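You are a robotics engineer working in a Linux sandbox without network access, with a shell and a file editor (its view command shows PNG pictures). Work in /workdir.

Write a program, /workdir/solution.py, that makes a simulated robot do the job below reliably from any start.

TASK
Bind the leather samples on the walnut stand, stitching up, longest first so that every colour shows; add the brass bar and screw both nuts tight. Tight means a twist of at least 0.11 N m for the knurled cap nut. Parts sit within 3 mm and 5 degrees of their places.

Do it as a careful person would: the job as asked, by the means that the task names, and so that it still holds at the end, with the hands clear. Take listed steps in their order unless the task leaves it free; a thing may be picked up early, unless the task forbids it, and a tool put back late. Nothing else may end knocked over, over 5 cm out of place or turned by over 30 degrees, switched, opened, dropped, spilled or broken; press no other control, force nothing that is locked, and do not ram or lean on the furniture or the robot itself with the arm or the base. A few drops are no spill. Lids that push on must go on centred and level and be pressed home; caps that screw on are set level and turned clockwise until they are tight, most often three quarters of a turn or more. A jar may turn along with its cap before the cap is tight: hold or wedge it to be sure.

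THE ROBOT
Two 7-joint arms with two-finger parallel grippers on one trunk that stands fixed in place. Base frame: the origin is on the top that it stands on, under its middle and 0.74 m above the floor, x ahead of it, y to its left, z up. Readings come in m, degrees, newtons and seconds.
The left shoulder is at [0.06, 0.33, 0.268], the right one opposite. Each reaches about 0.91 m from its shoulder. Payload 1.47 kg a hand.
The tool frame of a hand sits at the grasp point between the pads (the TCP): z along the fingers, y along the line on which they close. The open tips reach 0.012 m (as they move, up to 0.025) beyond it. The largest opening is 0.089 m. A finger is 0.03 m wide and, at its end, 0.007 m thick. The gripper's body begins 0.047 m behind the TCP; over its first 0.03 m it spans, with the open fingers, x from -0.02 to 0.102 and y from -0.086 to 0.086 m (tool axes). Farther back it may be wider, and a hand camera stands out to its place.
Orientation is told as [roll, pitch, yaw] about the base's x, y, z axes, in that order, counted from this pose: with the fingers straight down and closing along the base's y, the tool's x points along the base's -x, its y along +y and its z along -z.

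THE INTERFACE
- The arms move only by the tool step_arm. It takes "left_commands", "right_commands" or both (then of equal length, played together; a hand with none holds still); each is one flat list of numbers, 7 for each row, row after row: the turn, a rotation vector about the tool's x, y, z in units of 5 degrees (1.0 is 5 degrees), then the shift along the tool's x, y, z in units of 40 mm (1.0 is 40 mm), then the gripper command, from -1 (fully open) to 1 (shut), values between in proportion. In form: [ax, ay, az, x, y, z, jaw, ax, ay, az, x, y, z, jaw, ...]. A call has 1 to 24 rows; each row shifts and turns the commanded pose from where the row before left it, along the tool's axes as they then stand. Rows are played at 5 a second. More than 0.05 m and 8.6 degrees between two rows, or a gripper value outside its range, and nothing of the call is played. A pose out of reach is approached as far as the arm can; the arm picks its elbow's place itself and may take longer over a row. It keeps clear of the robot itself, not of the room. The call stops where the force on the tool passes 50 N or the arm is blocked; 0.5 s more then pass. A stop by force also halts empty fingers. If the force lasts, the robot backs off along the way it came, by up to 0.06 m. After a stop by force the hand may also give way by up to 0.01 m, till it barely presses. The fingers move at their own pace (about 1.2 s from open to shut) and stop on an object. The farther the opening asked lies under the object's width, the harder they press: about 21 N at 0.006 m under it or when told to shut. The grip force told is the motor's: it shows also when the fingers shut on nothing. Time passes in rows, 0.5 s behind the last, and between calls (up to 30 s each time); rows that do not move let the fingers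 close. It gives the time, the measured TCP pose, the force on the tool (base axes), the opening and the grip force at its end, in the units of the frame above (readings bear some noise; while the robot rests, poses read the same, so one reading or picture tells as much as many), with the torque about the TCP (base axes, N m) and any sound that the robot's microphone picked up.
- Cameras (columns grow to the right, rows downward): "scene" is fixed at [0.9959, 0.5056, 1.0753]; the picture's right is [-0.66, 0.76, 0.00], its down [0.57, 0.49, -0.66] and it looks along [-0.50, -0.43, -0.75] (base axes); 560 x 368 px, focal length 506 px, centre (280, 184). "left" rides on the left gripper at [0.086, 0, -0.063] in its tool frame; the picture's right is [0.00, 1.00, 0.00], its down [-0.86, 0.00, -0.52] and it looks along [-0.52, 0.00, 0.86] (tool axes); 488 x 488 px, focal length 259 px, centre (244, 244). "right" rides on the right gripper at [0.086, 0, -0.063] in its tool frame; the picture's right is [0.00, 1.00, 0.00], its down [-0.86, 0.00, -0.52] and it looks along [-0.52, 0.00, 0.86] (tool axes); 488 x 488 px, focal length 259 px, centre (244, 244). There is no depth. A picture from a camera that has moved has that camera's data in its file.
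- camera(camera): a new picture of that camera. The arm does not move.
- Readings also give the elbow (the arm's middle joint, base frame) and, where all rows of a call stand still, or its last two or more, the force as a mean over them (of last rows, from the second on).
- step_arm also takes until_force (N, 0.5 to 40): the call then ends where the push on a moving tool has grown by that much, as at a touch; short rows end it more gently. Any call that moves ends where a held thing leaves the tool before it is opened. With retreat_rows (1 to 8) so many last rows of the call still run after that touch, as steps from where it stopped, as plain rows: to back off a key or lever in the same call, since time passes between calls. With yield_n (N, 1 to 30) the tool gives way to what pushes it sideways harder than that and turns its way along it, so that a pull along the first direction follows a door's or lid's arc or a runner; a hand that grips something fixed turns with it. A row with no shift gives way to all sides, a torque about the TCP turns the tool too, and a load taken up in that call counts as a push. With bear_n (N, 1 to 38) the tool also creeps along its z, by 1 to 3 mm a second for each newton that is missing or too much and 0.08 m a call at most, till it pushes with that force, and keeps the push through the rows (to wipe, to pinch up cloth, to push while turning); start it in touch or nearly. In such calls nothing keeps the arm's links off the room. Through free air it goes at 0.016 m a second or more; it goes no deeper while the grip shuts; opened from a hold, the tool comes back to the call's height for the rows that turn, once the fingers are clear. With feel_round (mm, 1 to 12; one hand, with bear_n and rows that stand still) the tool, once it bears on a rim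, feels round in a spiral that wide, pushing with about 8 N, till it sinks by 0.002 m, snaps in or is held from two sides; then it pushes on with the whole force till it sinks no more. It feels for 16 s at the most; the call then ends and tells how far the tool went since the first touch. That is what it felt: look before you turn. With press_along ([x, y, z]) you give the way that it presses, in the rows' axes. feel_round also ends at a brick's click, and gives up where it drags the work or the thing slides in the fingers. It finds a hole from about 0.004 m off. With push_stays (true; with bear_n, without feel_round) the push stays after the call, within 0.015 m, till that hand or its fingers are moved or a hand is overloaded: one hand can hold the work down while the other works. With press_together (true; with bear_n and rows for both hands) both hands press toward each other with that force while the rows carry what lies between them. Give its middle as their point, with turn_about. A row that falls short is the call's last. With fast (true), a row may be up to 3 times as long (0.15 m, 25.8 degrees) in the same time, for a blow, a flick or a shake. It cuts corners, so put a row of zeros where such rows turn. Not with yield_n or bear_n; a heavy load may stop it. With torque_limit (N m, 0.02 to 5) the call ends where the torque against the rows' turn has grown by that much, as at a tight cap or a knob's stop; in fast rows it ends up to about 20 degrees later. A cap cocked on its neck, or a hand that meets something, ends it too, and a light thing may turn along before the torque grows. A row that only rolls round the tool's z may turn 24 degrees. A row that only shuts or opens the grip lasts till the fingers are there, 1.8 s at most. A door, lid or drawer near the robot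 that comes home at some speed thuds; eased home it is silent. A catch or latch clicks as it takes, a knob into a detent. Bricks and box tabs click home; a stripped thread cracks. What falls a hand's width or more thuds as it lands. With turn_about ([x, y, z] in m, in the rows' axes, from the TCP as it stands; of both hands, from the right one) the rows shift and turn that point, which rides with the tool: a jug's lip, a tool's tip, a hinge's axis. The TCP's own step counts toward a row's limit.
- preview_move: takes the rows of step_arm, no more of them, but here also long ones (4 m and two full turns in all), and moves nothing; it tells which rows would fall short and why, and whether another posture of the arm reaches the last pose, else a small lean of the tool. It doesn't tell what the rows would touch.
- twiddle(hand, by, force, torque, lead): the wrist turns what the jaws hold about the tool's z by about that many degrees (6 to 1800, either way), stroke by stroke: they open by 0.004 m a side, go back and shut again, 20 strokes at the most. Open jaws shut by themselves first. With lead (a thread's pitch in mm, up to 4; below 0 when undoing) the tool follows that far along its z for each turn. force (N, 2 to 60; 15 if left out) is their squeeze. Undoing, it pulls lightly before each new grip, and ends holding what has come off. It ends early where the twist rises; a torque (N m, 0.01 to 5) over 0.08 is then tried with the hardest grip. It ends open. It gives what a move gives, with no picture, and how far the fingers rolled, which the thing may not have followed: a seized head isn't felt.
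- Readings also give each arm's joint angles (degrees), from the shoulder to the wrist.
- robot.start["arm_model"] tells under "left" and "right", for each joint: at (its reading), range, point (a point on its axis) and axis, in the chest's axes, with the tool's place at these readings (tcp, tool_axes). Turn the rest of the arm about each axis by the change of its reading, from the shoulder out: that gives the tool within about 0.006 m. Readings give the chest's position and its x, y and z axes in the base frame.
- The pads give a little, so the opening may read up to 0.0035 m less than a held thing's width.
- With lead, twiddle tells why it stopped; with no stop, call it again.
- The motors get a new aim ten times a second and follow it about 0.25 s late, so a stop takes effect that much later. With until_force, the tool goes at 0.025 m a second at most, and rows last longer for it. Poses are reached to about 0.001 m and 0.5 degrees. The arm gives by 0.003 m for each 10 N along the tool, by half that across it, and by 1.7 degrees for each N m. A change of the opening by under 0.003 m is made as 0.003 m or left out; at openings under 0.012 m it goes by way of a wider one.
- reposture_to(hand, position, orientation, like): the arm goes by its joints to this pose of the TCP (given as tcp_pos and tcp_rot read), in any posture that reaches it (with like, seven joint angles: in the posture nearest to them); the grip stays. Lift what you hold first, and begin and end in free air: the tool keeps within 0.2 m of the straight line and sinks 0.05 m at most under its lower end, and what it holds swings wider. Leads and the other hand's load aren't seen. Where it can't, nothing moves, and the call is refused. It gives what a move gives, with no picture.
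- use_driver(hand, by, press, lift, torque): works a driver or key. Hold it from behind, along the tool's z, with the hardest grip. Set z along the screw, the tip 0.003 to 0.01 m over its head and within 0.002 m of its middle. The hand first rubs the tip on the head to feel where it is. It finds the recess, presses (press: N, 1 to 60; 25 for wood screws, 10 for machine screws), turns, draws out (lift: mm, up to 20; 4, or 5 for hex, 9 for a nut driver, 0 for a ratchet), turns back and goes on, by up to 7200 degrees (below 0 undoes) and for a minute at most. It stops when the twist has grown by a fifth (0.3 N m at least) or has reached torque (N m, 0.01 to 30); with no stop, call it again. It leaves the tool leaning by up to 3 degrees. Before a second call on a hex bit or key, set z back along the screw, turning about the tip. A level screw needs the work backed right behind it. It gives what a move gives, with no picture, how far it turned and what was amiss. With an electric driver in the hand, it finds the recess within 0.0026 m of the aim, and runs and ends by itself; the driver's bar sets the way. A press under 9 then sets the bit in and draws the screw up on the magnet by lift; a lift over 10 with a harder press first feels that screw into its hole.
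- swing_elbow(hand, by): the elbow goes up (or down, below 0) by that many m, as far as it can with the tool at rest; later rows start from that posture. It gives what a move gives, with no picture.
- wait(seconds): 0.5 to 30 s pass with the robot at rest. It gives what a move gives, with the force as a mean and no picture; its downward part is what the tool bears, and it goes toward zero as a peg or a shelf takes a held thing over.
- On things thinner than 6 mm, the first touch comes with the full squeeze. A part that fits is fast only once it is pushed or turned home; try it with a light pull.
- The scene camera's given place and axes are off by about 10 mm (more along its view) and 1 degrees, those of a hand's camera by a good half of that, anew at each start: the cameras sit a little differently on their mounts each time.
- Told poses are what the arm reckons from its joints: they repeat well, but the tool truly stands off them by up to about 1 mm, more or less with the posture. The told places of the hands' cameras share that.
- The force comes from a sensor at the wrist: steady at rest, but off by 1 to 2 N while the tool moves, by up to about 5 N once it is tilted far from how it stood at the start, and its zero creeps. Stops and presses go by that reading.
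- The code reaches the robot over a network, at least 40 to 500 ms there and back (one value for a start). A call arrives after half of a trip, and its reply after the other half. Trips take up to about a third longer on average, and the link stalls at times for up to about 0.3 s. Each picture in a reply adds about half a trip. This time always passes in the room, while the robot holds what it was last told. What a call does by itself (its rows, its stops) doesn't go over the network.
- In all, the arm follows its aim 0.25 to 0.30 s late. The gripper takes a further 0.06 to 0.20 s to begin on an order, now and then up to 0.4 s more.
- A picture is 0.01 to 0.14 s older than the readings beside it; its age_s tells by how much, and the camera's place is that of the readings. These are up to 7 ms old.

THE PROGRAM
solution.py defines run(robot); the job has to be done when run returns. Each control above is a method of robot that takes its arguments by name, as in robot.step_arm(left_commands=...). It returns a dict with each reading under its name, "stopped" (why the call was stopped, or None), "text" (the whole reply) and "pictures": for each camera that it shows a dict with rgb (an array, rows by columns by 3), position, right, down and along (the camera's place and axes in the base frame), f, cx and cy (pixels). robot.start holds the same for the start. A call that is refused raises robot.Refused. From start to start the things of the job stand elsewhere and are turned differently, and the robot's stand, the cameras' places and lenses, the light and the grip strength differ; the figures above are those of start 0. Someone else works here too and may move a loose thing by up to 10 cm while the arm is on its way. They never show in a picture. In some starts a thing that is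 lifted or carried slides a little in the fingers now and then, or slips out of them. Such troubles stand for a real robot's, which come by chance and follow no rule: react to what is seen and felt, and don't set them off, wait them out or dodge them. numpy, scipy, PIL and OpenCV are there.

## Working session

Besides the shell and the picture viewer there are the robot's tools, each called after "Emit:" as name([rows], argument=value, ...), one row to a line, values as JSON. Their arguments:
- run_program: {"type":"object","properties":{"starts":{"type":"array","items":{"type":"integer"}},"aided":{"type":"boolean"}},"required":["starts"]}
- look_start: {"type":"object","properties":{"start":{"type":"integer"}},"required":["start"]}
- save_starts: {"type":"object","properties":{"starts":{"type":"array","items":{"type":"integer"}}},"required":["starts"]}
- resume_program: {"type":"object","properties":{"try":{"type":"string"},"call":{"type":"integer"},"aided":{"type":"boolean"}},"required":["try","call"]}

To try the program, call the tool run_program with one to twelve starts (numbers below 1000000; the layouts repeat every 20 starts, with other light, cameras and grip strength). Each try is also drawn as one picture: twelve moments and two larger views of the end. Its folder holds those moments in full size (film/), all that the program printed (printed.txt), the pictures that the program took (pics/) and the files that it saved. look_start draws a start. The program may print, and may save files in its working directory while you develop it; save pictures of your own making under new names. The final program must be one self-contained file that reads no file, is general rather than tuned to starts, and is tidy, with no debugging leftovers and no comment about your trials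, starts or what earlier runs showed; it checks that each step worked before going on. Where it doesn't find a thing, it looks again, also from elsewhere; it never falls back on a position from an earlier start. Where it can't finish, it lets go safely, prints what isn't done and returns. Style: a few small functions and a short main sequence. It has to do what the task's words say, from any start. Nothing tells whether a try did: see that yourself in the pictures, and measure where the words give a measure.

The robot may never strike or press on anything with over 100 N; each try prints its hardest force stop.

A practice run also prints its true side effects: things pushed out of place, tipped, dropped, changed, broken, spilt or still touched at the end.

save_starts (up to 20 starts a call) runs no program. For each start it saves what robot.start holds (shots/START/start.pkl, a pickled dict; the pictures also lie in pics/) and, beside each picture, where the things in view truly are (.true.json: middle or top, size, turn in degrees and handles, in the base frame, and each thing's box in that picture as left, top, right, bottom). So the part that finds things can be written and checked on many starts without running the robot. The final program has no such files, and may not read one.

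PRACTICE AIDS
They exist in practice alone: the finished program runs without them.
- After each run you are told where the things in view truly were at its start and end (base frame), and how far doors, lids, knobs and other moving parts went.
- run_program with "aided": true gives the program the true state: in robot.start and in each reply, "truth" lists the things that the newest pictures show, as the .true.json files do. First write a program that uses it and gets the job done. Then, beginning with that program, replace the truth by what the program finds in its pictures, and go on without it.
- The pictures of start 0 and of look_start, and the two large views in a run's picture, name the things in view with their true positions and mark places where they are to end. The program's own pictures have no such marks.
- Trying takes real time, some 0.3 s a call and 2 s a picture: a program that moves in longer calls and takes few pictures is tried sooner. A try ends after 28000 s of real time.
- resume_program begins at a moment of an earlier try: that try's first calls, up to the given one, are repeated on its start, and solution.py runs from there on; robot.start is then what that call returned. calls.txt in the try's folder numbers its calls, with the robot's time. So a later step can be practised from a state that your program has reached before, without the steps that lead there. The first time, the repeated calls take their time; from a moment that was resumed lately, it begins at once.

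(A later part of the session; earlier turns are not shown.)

```bash
cd /workdir; cat src/i_job.py
```

```text
# ---------------------------------------------------------------- picking up and putting down

def inspect_spots(bench, part):
    """Takes a close look at each brass-coloured spot, the likeliest first, until one turns out to be the part."""
    for spot in sorted(bench.spots, key=lambda spot: (spot.frame[2, 3] > 0.035, abs(2 * spot.half.max() - part.size) // 0.015)):
        found = part.sightings(bench.look_round(spot.frame[:3, 3], part.size), spot.frame[:3, 3])
        part.frame, _ = best(sighting for sighting in found if bench.sunk(part, sighting[0]) < 0.007)
        if part.frame is not None:
            return bench.spots.remove(min(bench.spots, key=lambda other: distance(other.frame, part.box().frame)))


def locate(bench, part):
    """Makes sure of where the part lies; a sample that is missing is looked for all round where it was last."""
    if part.frame is None and isinstance(part, Sample):
        bench.find_samples(bench.look_round(part.near, 0.14, count=4), [part])
    elif part.frame is None:
        inspect_spots(bench, part)
    if part.frame is None:
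        raise Trouble(f"{part.name} is not to be seen")
    depth = bench.sunk(part, part.frame)
    if -0.004 < depth < 0.007 and tilt(part.frame) % 179 < 2:
        part.frame = shift(z=depth + 0.0005 * isinstance(part, Nut)) @ part.frame


def backed(tool):
    """The pose from which the fingers go down round a part."""
    return shift(*0.03 * unit((0, 0, 1) - tool[2, 1] * tool[:3, 1])) @ tool


def lift_needed(bench, part, hold):
    """How much higher the hand has to stay to close on the part without touching anything else."""
    tool, core = part.frame @ hold.pose, part.box(-0.6 * part.body.half * abs(hold.pose[:3, 1]))
    gape = part.gape(hold.width)
    hand = [box for opening in {gape, max(gape - 0.03, hold.width), hold.width} for box in hand_boxes(tool, opening)]
    return max(0, headroom(hand, bench.things(part) + OUT_OF_BOUNDS + [core], 0.0008))


def hand_cost(tool, opening):
    """The cost of a hand that leans, or that comes near the things beside the table."""
    return tilt(tool @ DOWN) / 45 + 2 * (headroom(hand_boxes(tool, opening), MARGINS) > 0)


def grasps(bench, part, holds):
    """Those of the holds that the part's neighbours allow, with their full cost."""
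    for hold in holds:
        tool = part.frame @ hold.pose
        if tilt(tool @ DOWN) < 62 and abs(tool[2, 1]) < 0.6:
            lift = lift_needed(bench, part, hold)
            pad = Box(tool, (-0.0135, 0.0135), (0, 0), (0, finger_reach(hold.width)))
            if headroom([pad], [part.box(-part.rounding)]) > lift + 0.0013:
                yield hold._replace(cost=hold.cost + 300 * lift + hand_cost(tool, hold.width))


def plans_to_bind(bench, part):
    """Grasps from which the part can go straight to its place; a nut is first squeezed crosswise to centre it."""
    found = [[hold] for hold in grasps(bench, part, [hold for hold in part.holds() if hold.pitch == 0 and part.suits(hold)])]
    if isinstance(part, Nut):
        found = [[first, hold] for (first,), (hold,) in itertools.product(found, found) if abs(first.pose[:3, 1] @ hold.pose[:3, 1]) < 0.1]
    return [(holds[-1].cost, [part.frame @ hold.pose for hold in holds] + [part.seat(bench.stand, holds[-1].pose)], holds) for holds in found]


def least_tip(part, hold):
    """How far the part has to be tipped at the least, when it is put down from this hold to fall upright."""
    for tip in sorted(part.tips, key=abs):
        frame = turn(*tip * hold.pose[:3, 1])
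        room = lowest(hand_boxes(frame @ hold.pose, hold.width)[:1]) - lowest([part.body.moved(frame)])
        if tilt(frame @ hold.pose @ DOWN) < 62 and room > 2 * part.body.half[2]:
            return abs(tip)
    return 120


def plans_to_shift(bench, part):
    """Grasps from which the part can be put down elsewhere, the more nearly upright the better."""
    return [(hold.cost + least_tip(part, hold) / 10, [part.frame @ hold.pose], [hold]) for hold in grasps(bench, part, part.holds())]


def squeeze(bench, part, hold):
    """Goes down round the part and closes the fingers on it."""
    arm, tool = bench.arm, shift(z=min(lift_needed(bench, part, hold), 0.015)) @ part.frame @ hold.pose
    if arm.move(backed(tool)):
        arm.lower(tool, force=6, step=0.01)
    if distance(arm.tool, tool) > 0.003:
        raise Trouble(f"something is in the way of the fingers at {part.name}")
    if not arm.clasp(hold.width):
        raise Trouble(f"the fingers did not close on {part.name}")
    off_middle = (inv(arm.tool) @ part.box().frame)[1, 3]
    part.frame = shift(*-off_middle * arm.tool[:3, 1]) @ part.frame


def pick_up(bench, part, holds):
    """Takes the part, unless a last look shows that it lies otherwise than was thought."""
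    arm, thought = bench.arm, part.frame
    bench.travel(backed(part.frame @ holds[0].pose), part.gape(holds[0].width))
    if not part.follow(arm.look().behind(bench.stack())):
        part.frame = None
        raise Trouble(f"{part.name} is not where it was")
    if distance(part.frame, thought) > 0.006 or np.linalg.norm(turn_between(part.frame, thought)) > 5:
        return False
    part.misses += 1
    for hold, following in zip(holds, holds[1:]):
        squeeze(bench, part, hold)
        arm.release()
        arm.back_off()
        bench.travel(backed(part.frame @ following.pose), part.gape(following.width))
    squeeze(bench, part, holds[-1])
    arm.load, arm.held = part, inv(arm.tool) @ part.frame
    part.frame, part.lay, part.misses, part.slid = None, part.frame, 0, ()
    arm.back_off()
    return True


def crowding(bench, part, frame):
    """How closely things stand round the part at this frame, from 0 (nothing near) to 3 (no room)."""
    return sum(headroom([part.body.moved(frame, room * SIDEWAYS)], bench.things(part)) > 0.001 for room in (0.003, 0.015, 0.03))


def rests(bench, part):
    """The poses in which the part can lie on a free pedestal or, if it is of brass, on a board; upright ones cost least."""
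    if isinstance(part, Sample):
        places = [box.frame @ shift(*box.half * (along, 0, 1)) @ turn(z=yaw)
                  for board in bench.boards for box in board.pedestals() for along in (-0.3, 0, 0.3) for yaw in (0, 180)]
    else:
        places = [board.frame @ shift(x, y, BOARD_THICK) @ turn(z=yaw) for board in bench.boards
                  for x in (0.02, 0.06, 0.1) for y in (-0.04, 0.04, 0.07) for yaw in range(0, 360, 30)]
    for place, roll in itertools.product(places, part.rolls):
        frame = place @ shift(z=part.body.half[2]) @ turn(x=roll) @ inv(part.body.frame)
        if (crowded := crowding(bench, part, frame)) < 3:
            yield crowded + 5 * distance(place, MID_TABLE) + roll / 15, frame


def put_down(bench):
    """Lays what the hand holds on a free place, tipped no more than the hold demands, or else back where it lay."""
    arm, part = bench.arm, bench.arm.load
    plans = [(30, [part.lay @ inv(arm.held)], part.lay)]
    for (cost, rest), tip in itertools.product(rests(bench, part), part.tips):
        frame = rest @ turn(*tip * arm.held[1, :3])
        if tilt(frame @ inv(arm.held) @ DOWN) < 62:
            lying, tipped = part.body.moved(rest).corners(), part.body.moved(frame).corners()
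            foot = tipped[:, 2] < tipped[:, 2].min() + 0.001
            frame = shift(*(lying - tipped)[foot].mean(0)[:2], lying[:, 2].min() - tipped[:, 2].min()) @ frame
            tool = frame @ inv(arm.held)
            if headroom(hand_boxes(tool, arm.span), bench.things() + OUT_OF_BOUNDS, -0.001) <= 0:
                plans.append((cost + abs(tip) / 10 + hand_cost(tool, arm.span), [tool], rest))
    plan = bench.choose(plans, arm.span)
    if not plan:
        raise Trouble(f"there is no place to put {part.name} down")
    bench.travel(shift(z=0.012) @ plan[1][0])
    arm.lower(shift(z=-0.006) @ plan[1][0])
    arm.release()
    if isinstance(part, Sample):
        part.frame = plan[2]
    else:
        bench.spots.insert(0, part.body.moved(plan[2], 0.005 * SIDEWAYS))


def settled(box, things):
    """The box as it comes to lie on the things, its middle as low as they let it."""
    def slanted(slant):
        return box.moved(shift(*box.frame[:3, 3]) @ turn(*slant) @ shift(*-box.frame[:3, 3]))

    lowest_lie = minimize(lambda slant: headroom([slanted(slant)], things), (0, 0), method="Nelder-Mead",
                          options={"initial_simplex": [(0, 0), (5, 2), (-2, 5)], "xatol": 0.5})
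    return slanted(lowest_lie.x).moved(shift(z=lowest_lie.fun))


def course(bench, part, middle, bearing):
    """The poses that the part's middle takes, step by step, when it is slid this way until something stops it."""
    box, step = part.body.moved(middle @ inv(part.body.frame), -0.003 * SIDEWAYS), 0.005 * turn(z=bearing)[:2, 0]
    things = [thing for thing in bench.things() + OUT_OF_BOUNDS + MARGINS if lowest([thing]) < middle[2, 3] + 0.005]
    box = settled(box, things)
    for _ in range(40):
        yield box.frame
        face = box.frame[:3, abs(box.frame[2, :3]).argmax()]
        box = box.moved(shift(*step, max(0, -step @ face[:2] / face[2])))
        if headroom([box], things) > 0.0015 or (box.frame[:2, 3] > np.maximum(SAFE_FROM_EDGE, middle[:2, 3] + 1e-4)).any():
            return
        box = settled(box, things)


def awkwardness(bench, part, middle):
    """How hard the part would be to pick up, with some room to spare, if its middle came to lie so."""
    part = copy.copy(part)
    part.frame = middle @ inv(part.body.frame)
    roomy = (hold._replace(width=hold.width + 0.008) for hold in part.holds() if hold.pitch == 0)
    choices = len(list(itertools.islice(grasps(bench, part, roomy), 6)))
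    hemmed_in = max(0, 0.2 - distance(middle, bench.stand @ STAND.frame))
    remote = 2 * distance(middle, MID_TABLE) + 15 * max(0, 0.2 - np.linalg.norm(from_foot(middle)))
    return (3 + 60 * middle[2, 3] + 12 * hemmed_in) / (1 + choices) + remote + incline(middle) / 60


def slides(bench, part, middle, bearing):
    """The ways to slide the part in this direction: their cost, the fingers' first and last pose, their path and whether they bear down."""
    starts = [(incline(middle) / 25, tool, True) for tool in part.presses(middle)] + [(0.8, tool, False) for tool in part.pushes(middle, bearing)]
    frames, results, free, found = [], [5], range(len(starts)), {}
    for frame in course(bench, part, middle, bearing):
        frames.append(frame)
        if len(frames) % 2 == 0:
            continue
        ways = [shift(*(frame - frames[0])[:3, 3]) for frame in frames]
        climb, level = max(way[2, 3] for way in ways), shift(*ways[-1][:2, 3])
        free = [k for k in free if (starts[k][2] or climb < 0.0015) and bench.is_free((ways[-1] if starts[k][2] else level) @ starts[k][1], 0, 0)]
        if not free:
            break
        if len(ways) > 1:
            results.append(awkwardness(bench, part, frame))
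            cost = 0.7 * results[-1] + 0.3 * results[-2] + 4 * abs(distance(level, HERE) - 0.02) + 450 * max(0, climb - 0.001)
            found.update({k: (cost, ways if starts[k][2] else [HERE, level]) for k in free if k not in found or cost < found[k][0]})
    again = sum(max(0, 1.5 - abs(wrap(bearing - earlier)) / 40) for earlier in part.slid)
    for k, (cost, ways) in found.items():
        extra, tool, bears = starts[k]
        yield cost + extra + again + tilt(tool @ DOWN) / 80, [tool, ways[-1] @ tool], ways, bears


def drag(bench, part):
    """Slides a part that the fingers cannot get round to where they can, bearing on it or pushing it, and looks for it anew."""
    middle, part.frame, part.misses = part.box().frame, None, 0
    walls = [bench.stand] + [board.frame for board in bench.boards]
    bearings = [*heading(middle) + np.arange(0, 360, 15), *(heading(wall) + back for wall in walls for back in (0, 180))]
    plan = bench.choose([way for bearing in bearings for way in slides(bench, part, middle, bearing)], 0.001)
    if not plan:
        raise Trouble(f"{part.name} is out of reach")
    arm, (_, (start, _), ways, bears) = bench.arm, plan
    bench.travel(shift(z=0.025) @ start, 0.001)
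    arm.lower(shift(z=-0.005 * bears) @ start, step=0.005)
    options = {"bear_n": 4, "press_along": (-start[2, :3]).tolist()} if bears else {"until_force": 6}
    arm.move(*(way @ arm.aim for way in ways[1:]), step=0.004, **options)
    part.near = (ways[-1] @ middle)[:3, 3]
    part.slid += (np.degrees(np.arctan2(*ways[-1][1::-1, 3])),)
    arm.back_off()
    bench.park()
    bench.survey()


def fetch(bench, part):
    """Picks the part up; if it lies badly, it is first laid out better."""
    for _ in range(6):
        locate(bench, part)
        opening = part.gape(max(width for _, _, width in part.anchors))
        direct = bench.choose(plans_to_bind(bench, part), opening)
        plan = direct or bench.choose(plans_to_shift(bench, part), opening)
        if not plan or part.misses > 1:
            drag(bench, part)
        elif pick_up(bench, part, plan[2]):
            if direct:
                return
            put_down(bench)
    raise Trouble(f"{part.name} does not come to lie well")


# ---------------------------------------------------------------- binding

NUDGES = 0.001 * np.array([(0, 0), (0, 0), (1, 0), (-1, 0), (0.5, 1), (-0.5, -1), (-0.5, 1), (0.5, -1)])


def hover(bench):
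    """Holds the load just before the posts and measures the stand, and a plate in the fingers, in one picture."""
    arm, part = bench.arm, bench.arm.load
    seat = part.seat(bench.stand, inv(arm.held))
    bench.travel(shift(*-0.03 * seat[:2, 0], POST_TOP + 0.018 - part.place[2, 3]) @ seat)
    view = arm.look()
    if isinstance(part, Plate):
        arm.held = inv(view.tool) @ part.in_fingers(view, view.tool @ arm.held)
    bench.refit_stand(view)
    return part.seat(bench.stand, inv(arm.held))


def thread(bench, plate):
    """Lowers the held plate over the posts and lets go once it is down."""
    arm, over_posts = bench.arm, POST_TOP + plate.thick - plate.place[2, 3]
    for nudge in NUDGES:
        seat = shift(*nudge) @ hover(bench)
        arm.settle(shift(z=over_posts + 0.002) @ seat)
        if arm.lower(shift(z=over_posts - 0.006) @ seat) and arm.lower(shift(z=0.006) @ seat, force=6, step=0.01):
            arm.lower(shift(z=-0.003) @ seat)
        elif plate is bench.bar:
            arm.feel_round(3)
        arm.check_load()
        if (arm.tool - seat)[2, 3] < 0.008:
            return arm.release()
    raise Trouble(f"{plate.name} does not go over the posts")


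def shows_in_place(bench, plate):
    """Looks at the stand, a second time if need be, to see whether the plate lies on top of the stack."""
    for height in (0.115, 0.135):
        tools = [bench.stand @ shift(plate.end) @ turn(z=yaw) @ shift(0.07, 0, height) @ DOWN for yaw in (0, 180)]
        plan = bench.choose([(0, [tool]) for tool in tools], FULLY_OPEN)
        if plan and plate.is_on(bench.stand, bench.look_from(plan[1][0]), bench.posts()):
            return True
    return False


def feels_in_place(bench, part):
    """Goes down round the place of the bar or of a nut and tells whether the fingers close on it there."""
    plan = bench.choose([(0, [part.seat(bench.stand, part.grip)])], part.across + PLAY)
    if not plan:
        return False
    bench.travel(backed(plan[1][0]), part.across + PLAY)
    bench.refit_stand(bench.arm.look())
    found = bench.arm.lower(part.seat(bench.stand, part.grip), force=6, step=0.01) and bench.arm.clasp(part.across)
    bench.arm.release()
    return found


def bind(bench, plate):
    if not (plate.tried and shows_in_place(bench, plate) and (plate is not bench.bar or feels_in_place(bench, plate))):
        fetch(bench, plate)
        plate.tried = True
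        thread(bench, plate)
        if not shows_in_place(bench, plate):
            raise Trouble(f"{plate.name} does not show on the stack")
    plate.frame = None
    bench.bound.append(plate)


def touch_post(arm, above):
    """Lowers the held nut from this pose until it touches; tells at what height."""
    arm.settle(above)
    arm.lower(shift(z=-0.018) @ above)
    arm.check_load()
    return arm.tool[2, 3]


def start_nut(bench, nut):
    """Feels for the post's top beside the bore, then for the place where the nut sinks over it."""
    arm = bench.arm
    for nudge in ((0, 0), (0.003, 0), (-0.003, 0), (0, 0.003)):
        seat = shift(*nudge) @ hover(bench)
        post = seat[2, 3] + POST_TOP - nut.place[2, 3]
        top = touch_post(arm, shift(*0.0035 * seat[:2, 1], post + 0.007 - seat[2, 3]) @ seat)
        arm.move(shift(z=0.003) @ arm.aim)
        top = max(top, touch_post(arm, shift(z=top + 0.003 - seat[2, 3]) @ seat))
        if top < post - 0.006:
            raise Trouble("the post is not where it seemed")
        if top - arm.tool[2, 3] < 0.003:
            arm.feel_round(4)
        arm.check_load()
        if 0.003 <= top - arm.tool[2, 3] < 0.007 and np.hypot(*(arm.tool - seat)[:2, 3]) < 0.009:
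            nut.turned = 0
            return
        arm.move(shift(z=top + 0.008 - arm.aim[2, 3]) @ arm.aim, step=0.005)
    raise Trouble(f"{nut.name} does not go onto its post")


def stroke(arm, nut, goal):
    """Grips the nut and turns it toward the goal; tells whether the twist against that rose far enough."""
    idle, start = arm.twist, arm.tool
    if not arm.clasp(nut.size):
        raise Trouble(f"{nut.name} fell off its post")
    arm.move(goal, torque_limit=FIRM)
    nut.turned += turn_between(start, arm.tool)[2]
    return arm.has_hold() and ("torque" in (arm.stopped or "") or abs(arm.twist - idle) > TIGHT)


def tighten(bench, nut):
    """Runs the nut down stroke by stroke, until it has twice in a row resisted with more than the twist asked for."""
    arm, seat, firm = bench.arm, nut.seat(bench.stand, nut.grip), 0
    middle = pose(seat[:3, :3], arm.tool[:3, 3]) @ turn(z=arm.sense * (arm.winding(seat) - 75))
    for _ in range(45):
        firm = firm + 1 if stroke(arm, nut, middle @ turn(z=STROKE / 2)) else 0
        arm.grip(nut.size + 0.009)
        arm.load = None
        if firm == 2:
            break
        if arm.elbow[0] < WALL + 0.1:
            arm.raise_elbow()
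        middle = middle @ shift(z=min(THREAD_PITCH * STROKE / 360, (middle - seat)[2, 3]))
        arm.move(middle @ turn(z=-STROKE / 2))
    else:
        raise Trouble(f"{nut.name} does not get tight")
    if nut.turned < 900:
        arm.use("twiddle", by=-nut.turned - 360, lead=-1000 * THREAD_PITCH)
        arm.load = nut
        raise Trouble(f"{nut.name} jams high on its post")


def fasten(bench, nut):
    if not (nut.tried and feels_in_place(bench, nut)):
        fetch(bench, nut)
        nut.tried = True
        start_nut(bench, nut)
    tighten(bench, nut)
    bench.bound.append(nut)


# ---------------------------------------------------------------- the job

def let_go(bench):
    """Puts down what the hand still holds and parks the arm."""
    arm = bench.arm
    arm.rest()
    if not (arm.load and arm.has_hold()):
        arm.load = None
        arm.grip(arm.opening + PLAY)
    arm.back_off()
    if arm.load:
        put_down(bench)
    bench.park()


def persist(bench, step, *arguments):
    """Does a step; after trouble it lets go, looks at everything afresh and tries again."""
    for attempt in range(10):
        bench.doubt = min(attempt / 2, 1.5)
        try:
            if attempt:
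                let_go(bench)
            if attempt or not bench.boards:
                bench.survey()
            return step(bench, *arguments)
        except Trouble as trouble:
            reason = trouble
            print(f"Trouble: {reason}.")
    raise reason


def run(robot):
    bench = Bench(robot)
    try:
        for arm in bench.arms[::-1]:
            arm.reposture()
        for part in bench.parts:
            persist(bench, fasten if isinstance(part, Nut) else bind, part)
        print("The samples are bound and both nuts are tight.")
    except Trouble:
        print("Not done:", ", ".join(part.name for part in bench.parts if part not in bench.bound))
    with contextlib.suppress(Trouble):
        let_go(bench)
```

```bash
cd /workdir; cat src/f_brass.py src/g_parts.py src/h_bench.py
```

```text
# ---------------------------------------------------------------- finding brass

COMPASS = arc((0, 0, 0), 1, 0, 352.5, 48)[:, :2]
NUT_POINTS = np.vstack([arc((0, 0, z - NUT_HEIGHT / 2), radius, 0, 345, 24)[:, :3] for radius, z in
                        ((0.0088, 0), (0.0086, 0.011), (0.008, 0.012), (0.004, 0.0135), (0, NUT_HEIGHT))])
NUT_TURNS = np.array([turn(z=yaw) @ turn(y=tip) for tip in range(0, 181, 15) for yaw in range(0, 360, 10) if tip % 180 or not yaw])


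def brass_blobs(view):
    """The convex outlines of a picture's brass-coloured areas."""
    red, green, blue = view.image.transpose(2, 0, 1) + 4
    mask = (blue / np.percentile(blue / green, 85) < 0.56 * green) & (red > 0.95 * green) & (red < 2 * green)
    mask = cv2.morphologyEx(mask.astype(np.uint8), cv2.MORPH_OPEN, np.ones((3, 3)))
    mask = cv2.morphologyEx(mask, cv2.MORPH_CLOSE, np.ones((5, 5)))
    contours, _ = cv2.findContours(mask, cv2.RETR_EXTERNAL, cv2.CHAIN_APPROX_NONE)
    return [cv2.convexHull(contour)[:, 0].astype(float) for contour in contours if len(contour) > 20]


def box_round(view, blob, z):
    """An upright box round the thing that shows as this blob and has its middle at this height."""
    middle, size, angle = cv2.minAreaRect(view.on_level(blob, z)[:, :2].astype(np.float32))
    (width, length), angle = sorted(size), angle + 90 * (size[0] < size[1])
    return Box(shift(*middle, z) @ turn(z=angle), (-length / 2, length / 2), (-width / 2, width / 2), (-0.009, 0.009))


def boxes_near(view, point, within):
    """The boxes round the blobs that lie near the point, the nearest first."""
    boxes = [box_round(view, blob, point[2]) for blob in brass_blobs(view)]
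    boxes = [box for box in boxes if distance(box.frame, shift(*point)) < within and box.half[1] > 0.003]
    return sorted(boxes, key=lambda box: distance(box.frame, shift(*point)))


def brass_spots(views, ground, known):
    """Boxes round whatever is of brass, lies on the ground and is not one of the known things."""
    found, spots = [], []
    for view in views:
        eye = view.camera[:3, 3]
        for blob in brass_blobs(view):
            ray = view.on_level(np.tile((blob.min(0) + blob.max(0)) / 2, (101, 1)), np.linspace(0.1, 0, 101)[:, None])
            landed = np.any([box.hides(eye, ray, 0) | box.hides(eye, ray - (0, 0, 0.007), 0) for box in ground], 0)
            point = ray[landed.argmax()]
            if landed.any() and not any(box.hides(eye, point, 0.003) for box in known):
                cut_off = abs(blob - view.centre).max() > view.centre[0] - 2
                found.append((cut_off - unit(eye - point)[2], box_round(view, blob, point[2])))
    for _, box in sorted(found, key=lambda item: item[0]):
        narrowest = 0.006 if box.frame[2, 3] > 0.035 else 0.004
        if box.half[1] > narrowest and box.half[0] < 0.04 and not any(headroom([box], [spot]) > 0 for spot in spots):
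            spots.append(box)
    return spots


def nut_silhouettes(view, middle, turns):
    """For each turn of a nut near the middle: how well it matches the picture, and at which pixel."""
    shades = np.log(view.image + 6)
    shades = np.dstack([shades[..., 1] - shades[..., 2], shades[..., :2].mean(2)])
    centre = view.project(middle)
    reach = ((view.project(middle + NUT_POINTS @ turns[:, :3, :3].transpose(0, 2, 1)) - centre) @ COMPASS.T).max(1)
    radii = reach[:, None] / np.maximum(COMPASS @ COMPASS.T, 1e-6)
    normals, edge = COMPASS[radii.argmin(2)][:, None], (radii.min(2)[..., None] * COMPASS)[:, None]
    chosen = np.tile(np.r_[centre, 0], (len(turns), 1))
    for shifts, sizes in ((range(-4, 5), [0]), ((-0.4, 0, 0.4), (-0.5, 0, 0.7))):
        tries = chosen[:, None] + list(itertools.product(shifts, shifts, sizes))
        pixels = [edge + tries[:, :, None, :2] + (tries[:, :, None, 2:] + side) * normals for side in (-1, 1)]
        inner, outer = (cv2.remap(shades, side.reshape(len(turns), -1, 2).astype(np.float32), None, cv2.INTER_LINEAR) for side in pixels)
        yellower, brighter = np.moveaxis((inner - outer).reshape(len(turns), -1, len(COMPASS), 2), 3, 0)
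        yellower = np.maximum(yellower, 0)
        scores = np.sqrt(yellower * (abs(brighter) + yellower)).clip(0, 0.9).mean(2)
        chosen = tries[np.arange(len(turns)), scores.argmax(1)]
    return scores.max(1), chosen[:, :2]


def bore_evidence(view, frame, offset):
    """Above zero where a dark bore shows in an even face, below where that should show but does not."""
    facing = unit(frame[:3, 3] - view.camera[:3, 3]) @ frame[:3, 2]
    if facing < 0.3:
        return 0.0
    rings = np.array([arc((0, 0, -NUT_HEIGHT / 2), radius, 0, 345, 24)[:, :3] for radius in (0.002, 0.0042, 0.0065)])
    bore, *face = np.log(view.colours(view.project(carry(frame, rings)) + offset)[..., :2].sum(2) + 12)
    return facing ** 2 * np.clip(np.percentile(face[0] - bore, 25) - np.mean(abs(face - np.median(face))), -0.25, 0.15)


def fit_nut(views, point, turns=NUT_TURNS):
    """The pose of the nut whose middle is near the point, and how clearly it shows."""
    scores, rays = 0.01 * np.isin(np.round(turns[:, 2, 2], 2), (-1, 0, 1)), []
    for view in views:
        middles = [box.frame[:3, 3] for box in boxes_near(view, point, 0.02)[:1]] + [point]
        matches, pixels, middle = max(((*nut_silhouettes(view, middle, turns), middle) for middle in middles), key=lambda fit: fit[0].max())
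        if matches.max() > 0.2:
            bores = [bore_evidence(view, shift(*middle) @ turned, pixel - view.project(middle)) for turned, pixel in zip(turns, pixels)]
            scores = scores + (matches + bores) / len(views)
            rays.append((view.camera[:3, 3], unit(view.rays(pixels))))
    k = scores.argmax()
    weights = [1e-6 * np.eye(3) + np.diag((0, 0, 0.01))] + [np.eye(3) - np.outer(ray[k], ray[k]) for _, ray in rays]
    places = [point] + [eye for eye, _ in rays]
    middle = np.linalg.solve(sum(weights), sum(weight @ place for weight, place in zip(weights, places)))
    return shift(*middle) @ turns[k] @ shift(z=-NUT_HEIGHT / 2), scores[k]


def fit_bar(views, point):
    """The poses in which a bar near the point fits the pictures, each with its support."""
    tips = [(0, 0), (0, 15), (0, -15), (15, 0), (-15, 0), (30, 0), (-30, 0), (0, 30), (0, -30), (0, 90), (0, -90)]
    guesses = [box.frame @ turn(z=90) @ turn(x=roll) @ turn(y=pitch) @ shift(z=BAR_THICK / 2)
               for view in views for box in boxes_near(view, point, 0.025) if box.half[0] > 0.018 for roll, pitch in tips]
    guesses = [search(views, bar_outline, guess, (0.003, 0.003, 0.003), 0.0015) for guess in guesses]
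    return [fit_plate(views, bar_outline, guess) for guess in distinct(guesses)]


# ---------------------------------------------------------------- parts

Hold = collections.namedtuple("Hold", "cost pitch pose width")
STANCES = [turn(y=pitch) @ DOWN @ shift(aside, 0, -finger_reach(0)) for pitch, aside in ((0, 0), (0, 0.011), (0, -0.011), (20, 0.013), (40, 0.013))]


class Part:
    """A thing to be bound: frame is where it lies, if that is known, near where it was last, and place where it belongs on the stand."""
    frame, near, lay, tried, misses, slid = None, None, None, False, 0, ()
    rolls, tips = (0,), range(-165, 181, 15)

    def box(self, grown=0.0):
        return self.body.moved(self.frame, grown)

    def gape(self, width):
        """How wide the fingers come down round it; near an arm's foot fully, which keeps their tips off that."""
        return FULLY_OPEN if np.linalg.norm(from_foot(self.box().frame)) < 0.11 else width + PLAY

    def holds(self):
        """Each way to take it between the fingers, with the hand's pose on it."""
        for (cost, anchor, width), pitch, aside in itertools.product(self.anchors, range(-165, 181, 15), (0, 0.009, -0.009)):
            off_corner = abs(aside - 0.009 * (abs(pitch) > 15))
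            depth = self.bites[pitch != 0] - finger_reach(width)
            yield Hold(cost + 120 * off_corner, pitch, anchor @ turn(y=pitch) @ DOWN @ shift(aside, 0, depth), width)

    def pushes(self, middle, bearing):
        """Poses in which the shut fingers stand squarely behind it, to push it along."""
        half, along = self.body.half, abs(turn(z=bearing)[:3, 0] @ middle[:3, :3])
        extent = along @ (half - self.rounding) + np.linalg.norm(along * self.rounding)
        behind = shift(*middle[:3, 3]) @ turn(z=bearing) @ shift(-extent - 0.0125, 0, min(abs(middle[2, :3]) @ half / 3, 0.0025))
        return [behind @ turn(z=yaw) @ stance for yaw in (-90, 90) for stance in STANCES if (along * (extent - 0.008) < half).all()]

    def presses(self, middle):
        return []

    def seat(self, stand, hand):
        """Where the hand, posed so on it, has it in its place; turned as far as may be to keep the camera toward the robot."""
        return min((stand @ self.place @ turn(z=spin) @ hand for spin in self.spins), key=lambda tool: abs(heading(tool @ DOWN)))


class Plate(Part):
    bites, rounding = (0.004, 0.005), np.array([0.003, 0.003, 0.0025])

    def presses(self, middle):
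        """Poses in which the shut fingers stand on its uppermost face, toward the lower edge, to draw it along."""
        upward = abs(middle[2, :3])
        top = carry(middle, np.where(upward == upward.max(), 1, -0.45 * (upward > 0.1)) * np.sign(middle[2, :3]) * self.body.half)
        return [shift(*top) @ turn(z=heading(middle) + yaw) @ stance for yaw in range(0, 360, 45) for stance in STANCES]

    def in_fingers(self, view, frame):
        """Where it hangs in the fingers, as near to where it was gripped as the picture allows."""
        fits = [refit([view], self.outline, frame, slack) for slack in self.slacks]
        frame, support = best((frame, support - 0.1 * rank) for rank, (frame, support) in enumerate(fits))
        if support < 0.3:
            raise Trouble(f"{self.name} has shifted in the fingers")
        return frame

    def is_on(self, stand, view, blockers):
        """Whether its outline shows at its place, with another colour beyond its free end."""
        place = stand @ self.place
        frame, support = refit([view], self.outline, place, (0, 0, 1, 0.001, 0.001, 0.001), blockers)
        return support > 0.3 and distance(frame, place) < 0.004 and contrast([view], place, self.end) > 0.15


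class Sample(Plate):
    spins, thick, slacks = (0,), SAMPLE_THICK, [(1, 5, 1, 0.005, 0.001, 0.003)]
    rolls, tips = (0, 180), range(-75, 76, 15)

    def __init__(self, number):
        self.length = self.size = SAMPLE_LENGTHS[number]
        self.end = self.length - HOLE_INSET
        self.name, self.outline = f"sample {number + 1}", sample_outline(self.length)
        self.place = shift(z=STAND_TOP + SAMPLE_THICK * (number + 1))
        self.body = Box(HERE, (-HOLE_INSET, self.end), (-SAMPLE_WIDTH / 2, SAMPLE_WIDTH / 2), (-self.thick, 0))
        middle = min(self.length / 2 - HOLE_INSET, 0.055)
        self.anchors = [(30 * abs(x - middle), shift(x, 0, -0.0025) @ turn(z=yaw), SAMPLE_WIDTH)
                        for x in {middle, 0.002, self.length - 0.03} for yaw in (0, 180)]
        if self.length + PLAY < FULLY_OPEN:
            self.anchors += [(0.3 + 30 * abs(y), shift(middle, y, -0.0025) @ turn(z=yaw), self.length)
                             for y in (0, -0.014, 0.014) for yaw in (90, 270)]

    def suits(self, hold):
        """Whether the camera sees past the sample to the posts when it is held so."""
        return (hold.pose @ CAMERA)[0, 3] < -0.02

    def confirm(self, views):
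        """Forgets where it lay unless it still shows there."""
        if self.frame is not None:
            frame, support = refit(views, self.outline, self.frame, (0, 0, 3, 0.005, 0.005, 0.002))
            self.frame = frame if support - 0.3 * holes_missing(views, frame) > 0.42 else None

    def follow(self, view):
        """Finds it again in a picture from just above, and tells from the seams which way up it is."""
        top = self.frame if tilt(self.frame) < 90 else self.frame @ TURNED_OVER
        top, support = fit_plate([view], self.outline, refit([view], self.outline, top, (1, 1, 3, 0.005, 0.005, 0.005))[0])
        self.frame = top if stitching(view, top, self.length) > STITCHED else top @ TURNED_OVER
        return support - 0.3 * holes_missing([view], top) > 0.38


class Bar(Plate):
    name, spins, thick, size, end = "the bar", (0, 180), BAR_THICK, SAMPLE_WIDTH, BAR_WIDTH / 2
    outline, slacks = staticmethod(bar_outline), [(0.5, 0.7, 0.5, 0.002, 0.0005, 0.0003)] + Sample.slacks
    anchors = [(0, shift(z=-0.0025) @ turn(z=yaw), BAR_WIDTH if yaw % 180 else SAMPLE_WIDTH) for yaw in (0, 180, 90, 270)]
    across, grip = BAR_WIDTH, shift(z=finger_reach(BAR_WIDTH) - 0.005) @ turn(z=90) @ DOWN
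    place = shift(z=STAND_TOP + len(SAMPLE_LENGTHS) * SAMPLE_THICK + BAR_THICK)
    body = Box(HERE, (-BAR_WIDTH / 2, BAR_WIDTH / 2), (-SAMPLE_WIDTH / 2, SAMPLE_WIDTH / 2), (-BAR_THICK, 0))

    def suits(self, hold):
        return hold.width > BAR_WIDTH

    def sightings(self, views, point):
        return [(frame, support) for frame, support in fit_bar(views, point) if support > (0.65 if frame[2, 3] > 0.035 else 0.5)]

    def follow(self, view):
        self.frame, support = refit([view], self.outline, self.frame, (1, 1, 3, 0.003, 0.003, 0.001))
        return support > 0.35


class Nut(Part):
    size, bites, spins, turned = 2 * NUT_RADIUS, (0.005, 0.0065), range(0, 360, 15), 0
    anchors = [(0, shift(z=NUT_HEIGHT / 2) @ turn(z=yaw), 2 * NUT_RADIUS) for yaw in spins]
    across, grip = size, shift(z=finger_reach(size) + 0.0045) @ DOWN
    rounding = np.array([0.008, 0.008, 0.006])
    body = Box(HERE, (-NUT_RADIUS, NUT_RADIUS), (-NUT_RADIUS, NUT_RADIUS), (0, NUT_HEIGHT))

    def __init__(self, side):
        self.name, self.place = "the second nut" if side > 0 else "the first nut", Bar.place @ shift(y=side * HOLE_Y)

    def suits(self, hold):
        """Whether it stands upright and on the axis that the wrist turns about when it is held so."""
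        return np.hypot(*hold.pose[:2, 3]) < 0.001 and tilt(self.frame) < 1

    def sightings(self, views, point):
        self.views = views
        return [(frame, score) for frame, score in [fit_nut(views, point)] if score > 0.28]

    def follow(self, view):
        middle = self.box().frame[:3, 3]
        self.views = self.views[-2:] + [view]
        fresh, _ = fit_nut(self.views, middle)
        turned = self.frame if tilt(inv(self.frame) @ fresh) < 25 else fresh
        self.frame, score = fit_nut([view], middle, pose(turned[:3, :3])[None])
        return score > 0.26


# ---------------------------------------------------------------- the bench

TABLE = Box(HERE, (-0.04, 0.52), (-0.29, 0.41), (-0.02, 0))
MID_TABLE, SAFE_FROM_EDGE = shift(0.33), (0.475, 0.375)
BOARD = Box(HERE, (-BOARD_LENGTH / 2, BOARD_LENGTH / 2), (-BOARD_WIDTH / 2, BOARD_WIDTH / 2), (0, BOARD_THICK))
STAND = Box(HERE, (STAND_BACK, STAND_FRONT), (-STAND_HALF, STAND_HALF), (0, STAND_TOP))
NAME_PLATE = Box(HERE, (STAND_FRONT, STAND_FRONT + 0.001), (-0.03, 0.03), (0.004, 0.014))
POSTS = [Box(shift(y=y), (-0.003, 0.003), (-0.003, 0.003), (0, POST_TOP)) for y in (-HOLE_Y, HOLE_Y)]
ROBOT = [Box(HERE, (-0.1, 0.08), (-0.028, 0.028), (0, 0.115)), Box(HERE, (-0.025, 0.02), (-0.02, 0.02), (0, 1)),
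         Box(HERE, (-0.05, 0.05), (-0.05, 0.05), (0, 0.05))] + [
         Box(shift(0.06, y), (-0.05, 0.05), (-0.05, 0.05), (0, 0.33)) for y in (-0.33, 0.33)]
OUT_OF_BOUNDS = ROBOT + [Box(HERE, (-1, 1), (-1, 1), (-1, 0)), Box(HERE, (-1, -0.045), (-1, 1), (0, 0.15)),
                         Box(HERE, (-1, WALL), (-1, 1), (0, 1))]
MARGINS = [Box(HERE, (-1, 1), (-1, -0.31), (0, 0.13)), Box(HERE, (-1, 1), (0.45, 1), (0, 0.06))]
SURVEY = [shift(x, y, 0.19) @ turn(z=10) @ turn(y=pitch) @ DOWN for x, y, pitch in
          ((0.36, 0.04, 25), (0.33, 0.14, 50), (0.36, 0.2, 25), (0.48, 0.2, 25), (0.47, -0.08, 25), (0.34, -0.14, 25), (0.28, -0.13, 28))]


class Board:
    """A board, with a pedestal under the middle of each sample that lay on it."""

    def __init__(self, views, samples):
        yaw = np.median([(heading(sample.frame) + 90) % 180 - 90 for sample in samples])
        middles = [shift(*sample.box().frame[:2, 3]) @ turn(z=heading(sample.frame)) for sample in samples]
        self.frame = shift(*np.mean(middles, 0)[:2, 3]) @ turn(z=yaw)
        self.follow(views)
        self.fixed = [Box(inv(self.frame) @ middle, (0.008 - sample.length / 2, sample.length / 2 - 0.008),
                          (-0.012, 0.012), (0, SAMPLE_REST - SAMPLE_THICK)) for middle, sample in zip(middles, samples)]

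    def follow(self, views):
        frame, support = track(views, board_outline, self.frame, 0.06)
        if support < 0.3:
            raise Trouble("a board is not to be seen")
        self.frame = shift(z=-frame[2, 3]) @ frame

    def pedestals(self):
        return [box.moved(self.frame) for box in self.fixed]


class Bench:
    """The arms, of which one works while the other is parked, and what is known of the things before them."""

    def __init__(self, robot):
        self.arms = [Arm(robot, "left"), Arm(robot, "right")]
        self.arm, self.chance, self.doubt = self.arms[0], np.random.default_rng(0), 0.0
        self.samples = [Sample(number) for number in range(len(SAMPLE_LENGTHS))]
        self.bar = Bar()
        self.parts = self.samples + [self.bar, Nut(-1), Nut(1)]
        self.stand, self.boards, self.spots, self.bound = None, [], [], []

    def stack(self):
        return [part.body.moved(self.stand @ part.place) for part in self.bound]

    def outline(self, eye):
        """The stand's edges that the stack leaves in sight, and the bar's once it is on."""
        edges, offset = stand_outline(eye), np.r_[Bar.place[:3, 3], 0, 0, 0]
        for part in self.bound:
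            edges = edges[~part.body.moved(part.place).hides(eye, edges[:, :3], 0.0008)]
        return np.vstack([edges, bar_outline(eye - offset[:3]) + offset]) if self.bar in self.bound else edges

    def ground(self):
        """What things can lie on; until the boards are found, a pedestal may be anywhere."""
        boards = [box for board in self.boards for box in [BOARD.moved(board.frame)] + board.pedestals()]
        stand = [STAND.moved(self.stand)] if self.stand is not None else []
        return [TABLE] + (boards or [TABLE.moved(shift(z=SAMPLE_REST - SAMPLE_THICK))]) + stand + self.stack()

    def posts(self):
        return [post.moved(self.stand) for post in POSTS if self.stand is not None]

    def things(self, but=None):
        """Everything on the table, with a little room round it."""
        loose = [part.box() for part in self.parts if part.frame is not None and part is not but]
        return [box.moved(HERE, 0.0015 * SIDEWAYS) for box in self.ground() + self.posts() + loose + self.spots]

    def route(self, arm, start, goal, opening):
        """The path from start to goal, raised as far as it takes to pass over everything."""
        path, things, heights = arm.sweep(start, goal), self.things(), []
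        for tool in path:
            boxes = hand_boxes(tool, opening) + ([arm.load.body.moved(tool @ arm.held)] if arm.load else [])
            heights.append(tool[2, 3] + max(0, headroom(boxes, things, 0.02), headroom(boxes, OUT_OF_BOUNDS + MARGINS)))
        heights = np.max([heights, heights[:1] + heights[:-1], heights[1:] + heights[-1:]], 0)
        heights = np.minimum(np.maximum.accumulate(heights), np.maximum.accumulate(heights[::-1])[::-1])
        return [shift(z=min(height - tool[2, 3], 0.7)) @ tool for tool, height in zip(path, heights)]

    def travel(self, goal, opening=None):
        """Takes the working arm up, across and down to the goal; an empty hand gets the opening once it is up."""
        arm = self.arm
        path = self.route(arm, arm.aim, goal, opening or arm.opening)
        if max(tool[2, 3] for tool in path) > 0.5:
            raise Trouble(f"there is no way for the {arm.side} arm")
        self.follow(path[:1], 0.02)
        if opening:
            arm.open_to(opening)
        self.follow(path, 0.045)
        if distance(arm.aim, goal) > 0.001:
            self.follow([goal], 0.02)

    def follow(self, path, step):
        arm = self.arm
        arm.glide(path, step)
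        arm.check_load()
        if arm.stopped or distance(arm.tool, path[-1]) > 0.012:
            raise Trouble(f"the {arm.side} arm did not get through")

    def park(self):
        if lowest(hand_boxes(self.arm.aim, self.arm.opening)) < POST_TOP + 0.1:
            self.travel(self.arm.home, FULLY_OPEN)
        self.arm.reposture()

    def take_up(self, arm):
        if arm is not self.arm:
            self.park()
            self.arm = arm

    def choose(self, plans, opening):
        """The cheapest of the plans (cost, poses, anything) that an arm can follow; that arm goes to work."""
        def effort(plan, arm):
            rolling = abs(arm.winding(plan[1][0]) - arm.winding(arm.aim)) / 720
            return plan[0] + rolling + 0.6 * (arm is not self.arm) + self.doubt * self.chance.random()

        arms = [self.arm] if self.arm.load else self.arms
        for plan, arm in sorted(itertools.product(plans, arms), key=lambda pair: effort(*pair)):
            legs = list(zip([arm.aim, *plan[1]], plan[1]))
            if arm.comfortable([tool for leg in legs for tool in arm.sweep(*leg)]):
                routes = [self.route(arm, start, goal, opening) + [goal] for start, goal in legs]
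                if arm.comfortable(sum(routes, [])):
                    self.take_up(arm)
                    if arm.can_follow([tool for route in routes for tool in route + leeway(route[-1])]):
                        return plan
        return None

    def is_free(self, tool, opening, margin):
        return headroom(hand_boxes(tool, opening), self.things() + OUT_OF_BOUNDS + MARGINS, margin) <= 0

    def look_from(self, tool):
        self.travel(tool, FULLY_OPEN)
        return self.arm.look()

    def look_round(self, point, size, count=2):
        """Close pictures of a place, from different sides."""
        plans, views, blockers = [], [], ROBOT + self.stack()
        for reach, pitch, yaw, aside in itertools.product((0.1, 0.15, 0.24), (0, 20, 40), range(0, 360, 30), (0, -0.5, 0.5)):
            tool = turn(z=yaw) @ turn(y=pitch) @ DOWN
            back = -(tool @ CAMERA)[:3, :3] @ unit(np.array([aside, -0.05, 1]))
            tool = shift(*point + (reach + size / 2) * back - (tool @ CAMERA)[:3, 3]) @ tool
            if self.is_free(tool, FULLY_OPEN, 0.01):
                hidden = [any(box.hides(point + 0.15 * back, point + (0, 0, 0.005), margin) for box in blockers) for margin in (0, 0.008)]
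                slant = abs(np.degrees(np.arccos(back[2])) - 30)
                plans.append((12 * reach + abs(aside) / 2 + slant / 15 + 3 * sum(hidden), [tool], back))
        for _ in range(count):
            plan = self.choose(plans, FULLY_OPEN)
            if plan:
                views.append(self.look_from(plan[1][0]).behind(self.stack()))
                plans = [other for other in plans if other[2] @ plan[2] < 0.82]
        return views

    def refit_stand(self, view):
        carried = [self.arm.load.body.moved(view.tool @ self.arm.held)] if self.arm.load else []
        stand, support = track([view], self.outline, self.stand, 0.03, carried)
        if support < 0.3:
            raise Trouble("the stand is not where it was")
        self.stand = stand

    def calibrate(self, arm):
        """Measures how the arm's camera sits, and with it the stand."""
        self.take_up(arm)
        views = [self.look_from(self.stand @ shift(x, 0, 0.14) @ turn(z=yaw * arm.sense) @ DOWN)
                 for x, yaw in ((0.07, 0), (0.03, 0), (0, 40))]
        fit_mount(arm, views, (0.6, 0.6, 0.6), 0.018)
        stand, support = level_mount(arm, views, self.stand, [])
        if support < 0.4:
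            raise Trouble("the stand does not show clearly")
        self.stand = stand

    def survey(self):
        """Finds the stand and every loose thing, each time from a little elsewhere."""
        left, aside = self.arms[0], shift(*self.doubt * self.chance.uniform(-0.02, 0.02, 2))
        self.take_up(left)
        views = [self.look_from(aside @ tool) for tool in SURVEY]
        if not self.boards:
            fit_mount(left, views, (0.6, 0.6, 0.6), 0.018)
        self.find_stand(views)
        if not self.boards:
            for arm in self.arms:
                self.calibrate(arm)
        self.find_parts(views)

    def find_stand(self, views):
        stand, support = track(views, self.outline, self.stand, 0.11) if self.boards else find_stand(views)
        if support < 0.3:
            raise Trouble("the stand is not to be seen")
        self.stand = stand

    def sunk(self, part, frame):
        """How deep the part would lie in the ground or in a loose sample at this frame; below zero, how high above."""
        loose = [sample.box(-0.014 * SIDEWAYS) for sample in self.samples if sample.frame is not None and sample is not part]
        return headroom([part.body.moved(frame, -0.002 * SIDEWAYS)], [box.moved(HERE, -0.002 * SIDEWAYS) for box in self.ground() + loose])

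    def find_samples(self, views, wanted):
        """Looks for these samples where they were, then everywhere; the clearest sighting counts first."""
        views, found = [view.behind(self.stack()) for view in views], []
        for sample in wanted:
            sample.confirm(views)
        for sample in wanted:
            if sample.frame is None:
                found += [(*sighting, sample) for sighting in fit_sample(views, sample.length, functools.partial(self.sunk, sample))]
        for frame, score, sample in sorted(found, key=lambda sighting: -sighting[1]):
            if sample.frame is None and score > 0.28 and -0.021 < self.sunk(sample, frame) < (0.006 if score > 0.48 and tilt(frame) > 2 else 0.0035):
                sample.frame, sample.near = frame, frame[:3, 3]

    def find_parts(self, views):
        for board in self.boards:
            board.follow(views)
        self.find_samples(views, self.samples[len(self.bound):])
        if not self.boards:
            self.find_boards(views)
        for part in self.parts[len(self.samples):]:
            part.frame = None
        known = [sample.box((0, 0, 0.005)) for sample in self.samples if sample.frame is not None] + self.stack()
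        spots = brass_spots(views, self.ground(), known + self.posts() + [NAME_PLATE.moved(self.stand)])
        self.spots = sorted(spots, key=lambda spot: -spot.frame[0, 3])

    def find_boards(self, views):
        if any(sample.frame is None for sample in self.samples):
            raise Trouble("not all samples are to be seen")
        self.boards = [Board(views, [sample for sample in self.samples if side * (sample.frame - self.stand)[1, 3] > 0]) for side in (1, -1)]
```

```bash
cd /workdir; cat dev/load.py; ls -la runs/042_start92 | head -20; sed -n '350,375p' runs/042_start92/calls.txt | cut -c1-150; cat runs/042_start92/printed.txt | head -30
```

```text
import pickle, sys, glob
sys.path.insert(0,'/workdir')
def source(*extra):
    return ''.join(open(f).read() for f in sorted(glob.glob('/workdir/src/*.py'))+list(extra))
def readlog(run): return pickle.load(open(f'/workdir/runs/{run}/log.pkl','rb'))
import numpy as np
class FakeRobot:
    def __init__(s,start): s.start=start
def replay(run, G):
    """arms, list of (tag, view, truth)"""
    log=readlog(run); robot=FakeRobot(log[0][2]); arms={s:G['Arm'](robot,s) for s in ('left','right')}; out=[]
    for i,(n,kw,rep) in enumerate(log):
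        if n=='note':
            if kw['tag']=='mount': out[-1][1].arm.mount=rep[0]
            continue
        if 'left_tcp_pos' in rep and n!='preview_move':
            for a in arms.values(): a.read(rep)
        if n=='camera' and kw['camera']!='scene':
            side=kw['camera']; v=G['View'](rep['pictures'][side],arms[side]); v.index=i
            tag=log[i+1][1]['tag'] if i+1<len(log) and log[i+1][0]=='note' else None
            v.rgb=rep['pictures'][side]['rgb']
            out.append((tag,v,rep.get('truth')))
    return arms,out
def montage(ims,n,path='/workdir/m.png'):
    import cv2
    ims=[np.dstack([i]*3) if i.ndim==2 else i for i in ims]
    while len(ims)%n: ims.append(ims[0]*0)
    cv2.imwrite(path,np.vstack([np.hstack(ims[k:k+n]) for k in range(0,len(ims),n)]).astype(np.uint8)[...,::-1])
RUNS=['016_start0','016_start8','016_start9','016_start14','017_start20','017_start28','017_start34','017_start39']
total 119416
drwxr-xr-x   4 agent agent      4096 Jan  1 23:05 .
drwxr-xr-x 144 agent agent      4096 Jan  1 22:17 ..
-rw-r--r--   1 agent agent     27053 Jan  1  1970 calls.txt
drwxr-xr-x   2 agent agent      4096 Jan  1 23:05 film
-rw-r--r--   1 agent agent   1561433 Jan  1  1970 film.png
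-rw-r--r--   1 agent agent 120511287 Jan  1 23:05 log.pkl
drwxr-xr-x   2 agent agent     12288 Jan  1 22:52 pics
-rw-r--r--   1 agent agent       299 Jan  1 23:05 printed.txt
-rw-r--r--   1 agent agent     88130 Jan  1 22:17 solution.py
-rw-r--r--   1 agent agent     52155 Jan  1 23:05 trace.txt
350 614.2 s step_arm
351 615.6 s step_arm
352 616.0 s preview_move
353 617.1 s step_arm
354 619.6 s step_arm
355 621.0 s wait
356 621.4 s camera
357 622.8 s preview_move
358 624.0 s step_arm
359 627.2 s step_arm
360 628.3 s step_arm
361 629.7 s wait
362 630.0 s camera
363 630.8 s preview_move
364 632.0 s step_arm
365 636.7 s step_arm
366 637.9 s step_arm
367 639.2 s wait
368 639.6 s camera
369 641.0 s preview_move
370 642.2 s step_arm
371 645.8 s step_arm
372 647.0 s step_arm
373 648.3 s wait
374 648.7 s camera
375 649.4 s preview_move
Trouble: the bar is not to be seen.
Trouble: the bar is not to be seen.
Trouble: the bar is not to be seen.
Trouble: the bar is not to be seen.
Trouble: the bar is not to be seen.
Trouble: the bar is not to be seen.
Trouble: the bar is not to be seen.
The samples are bound and both nuts are tight.
```

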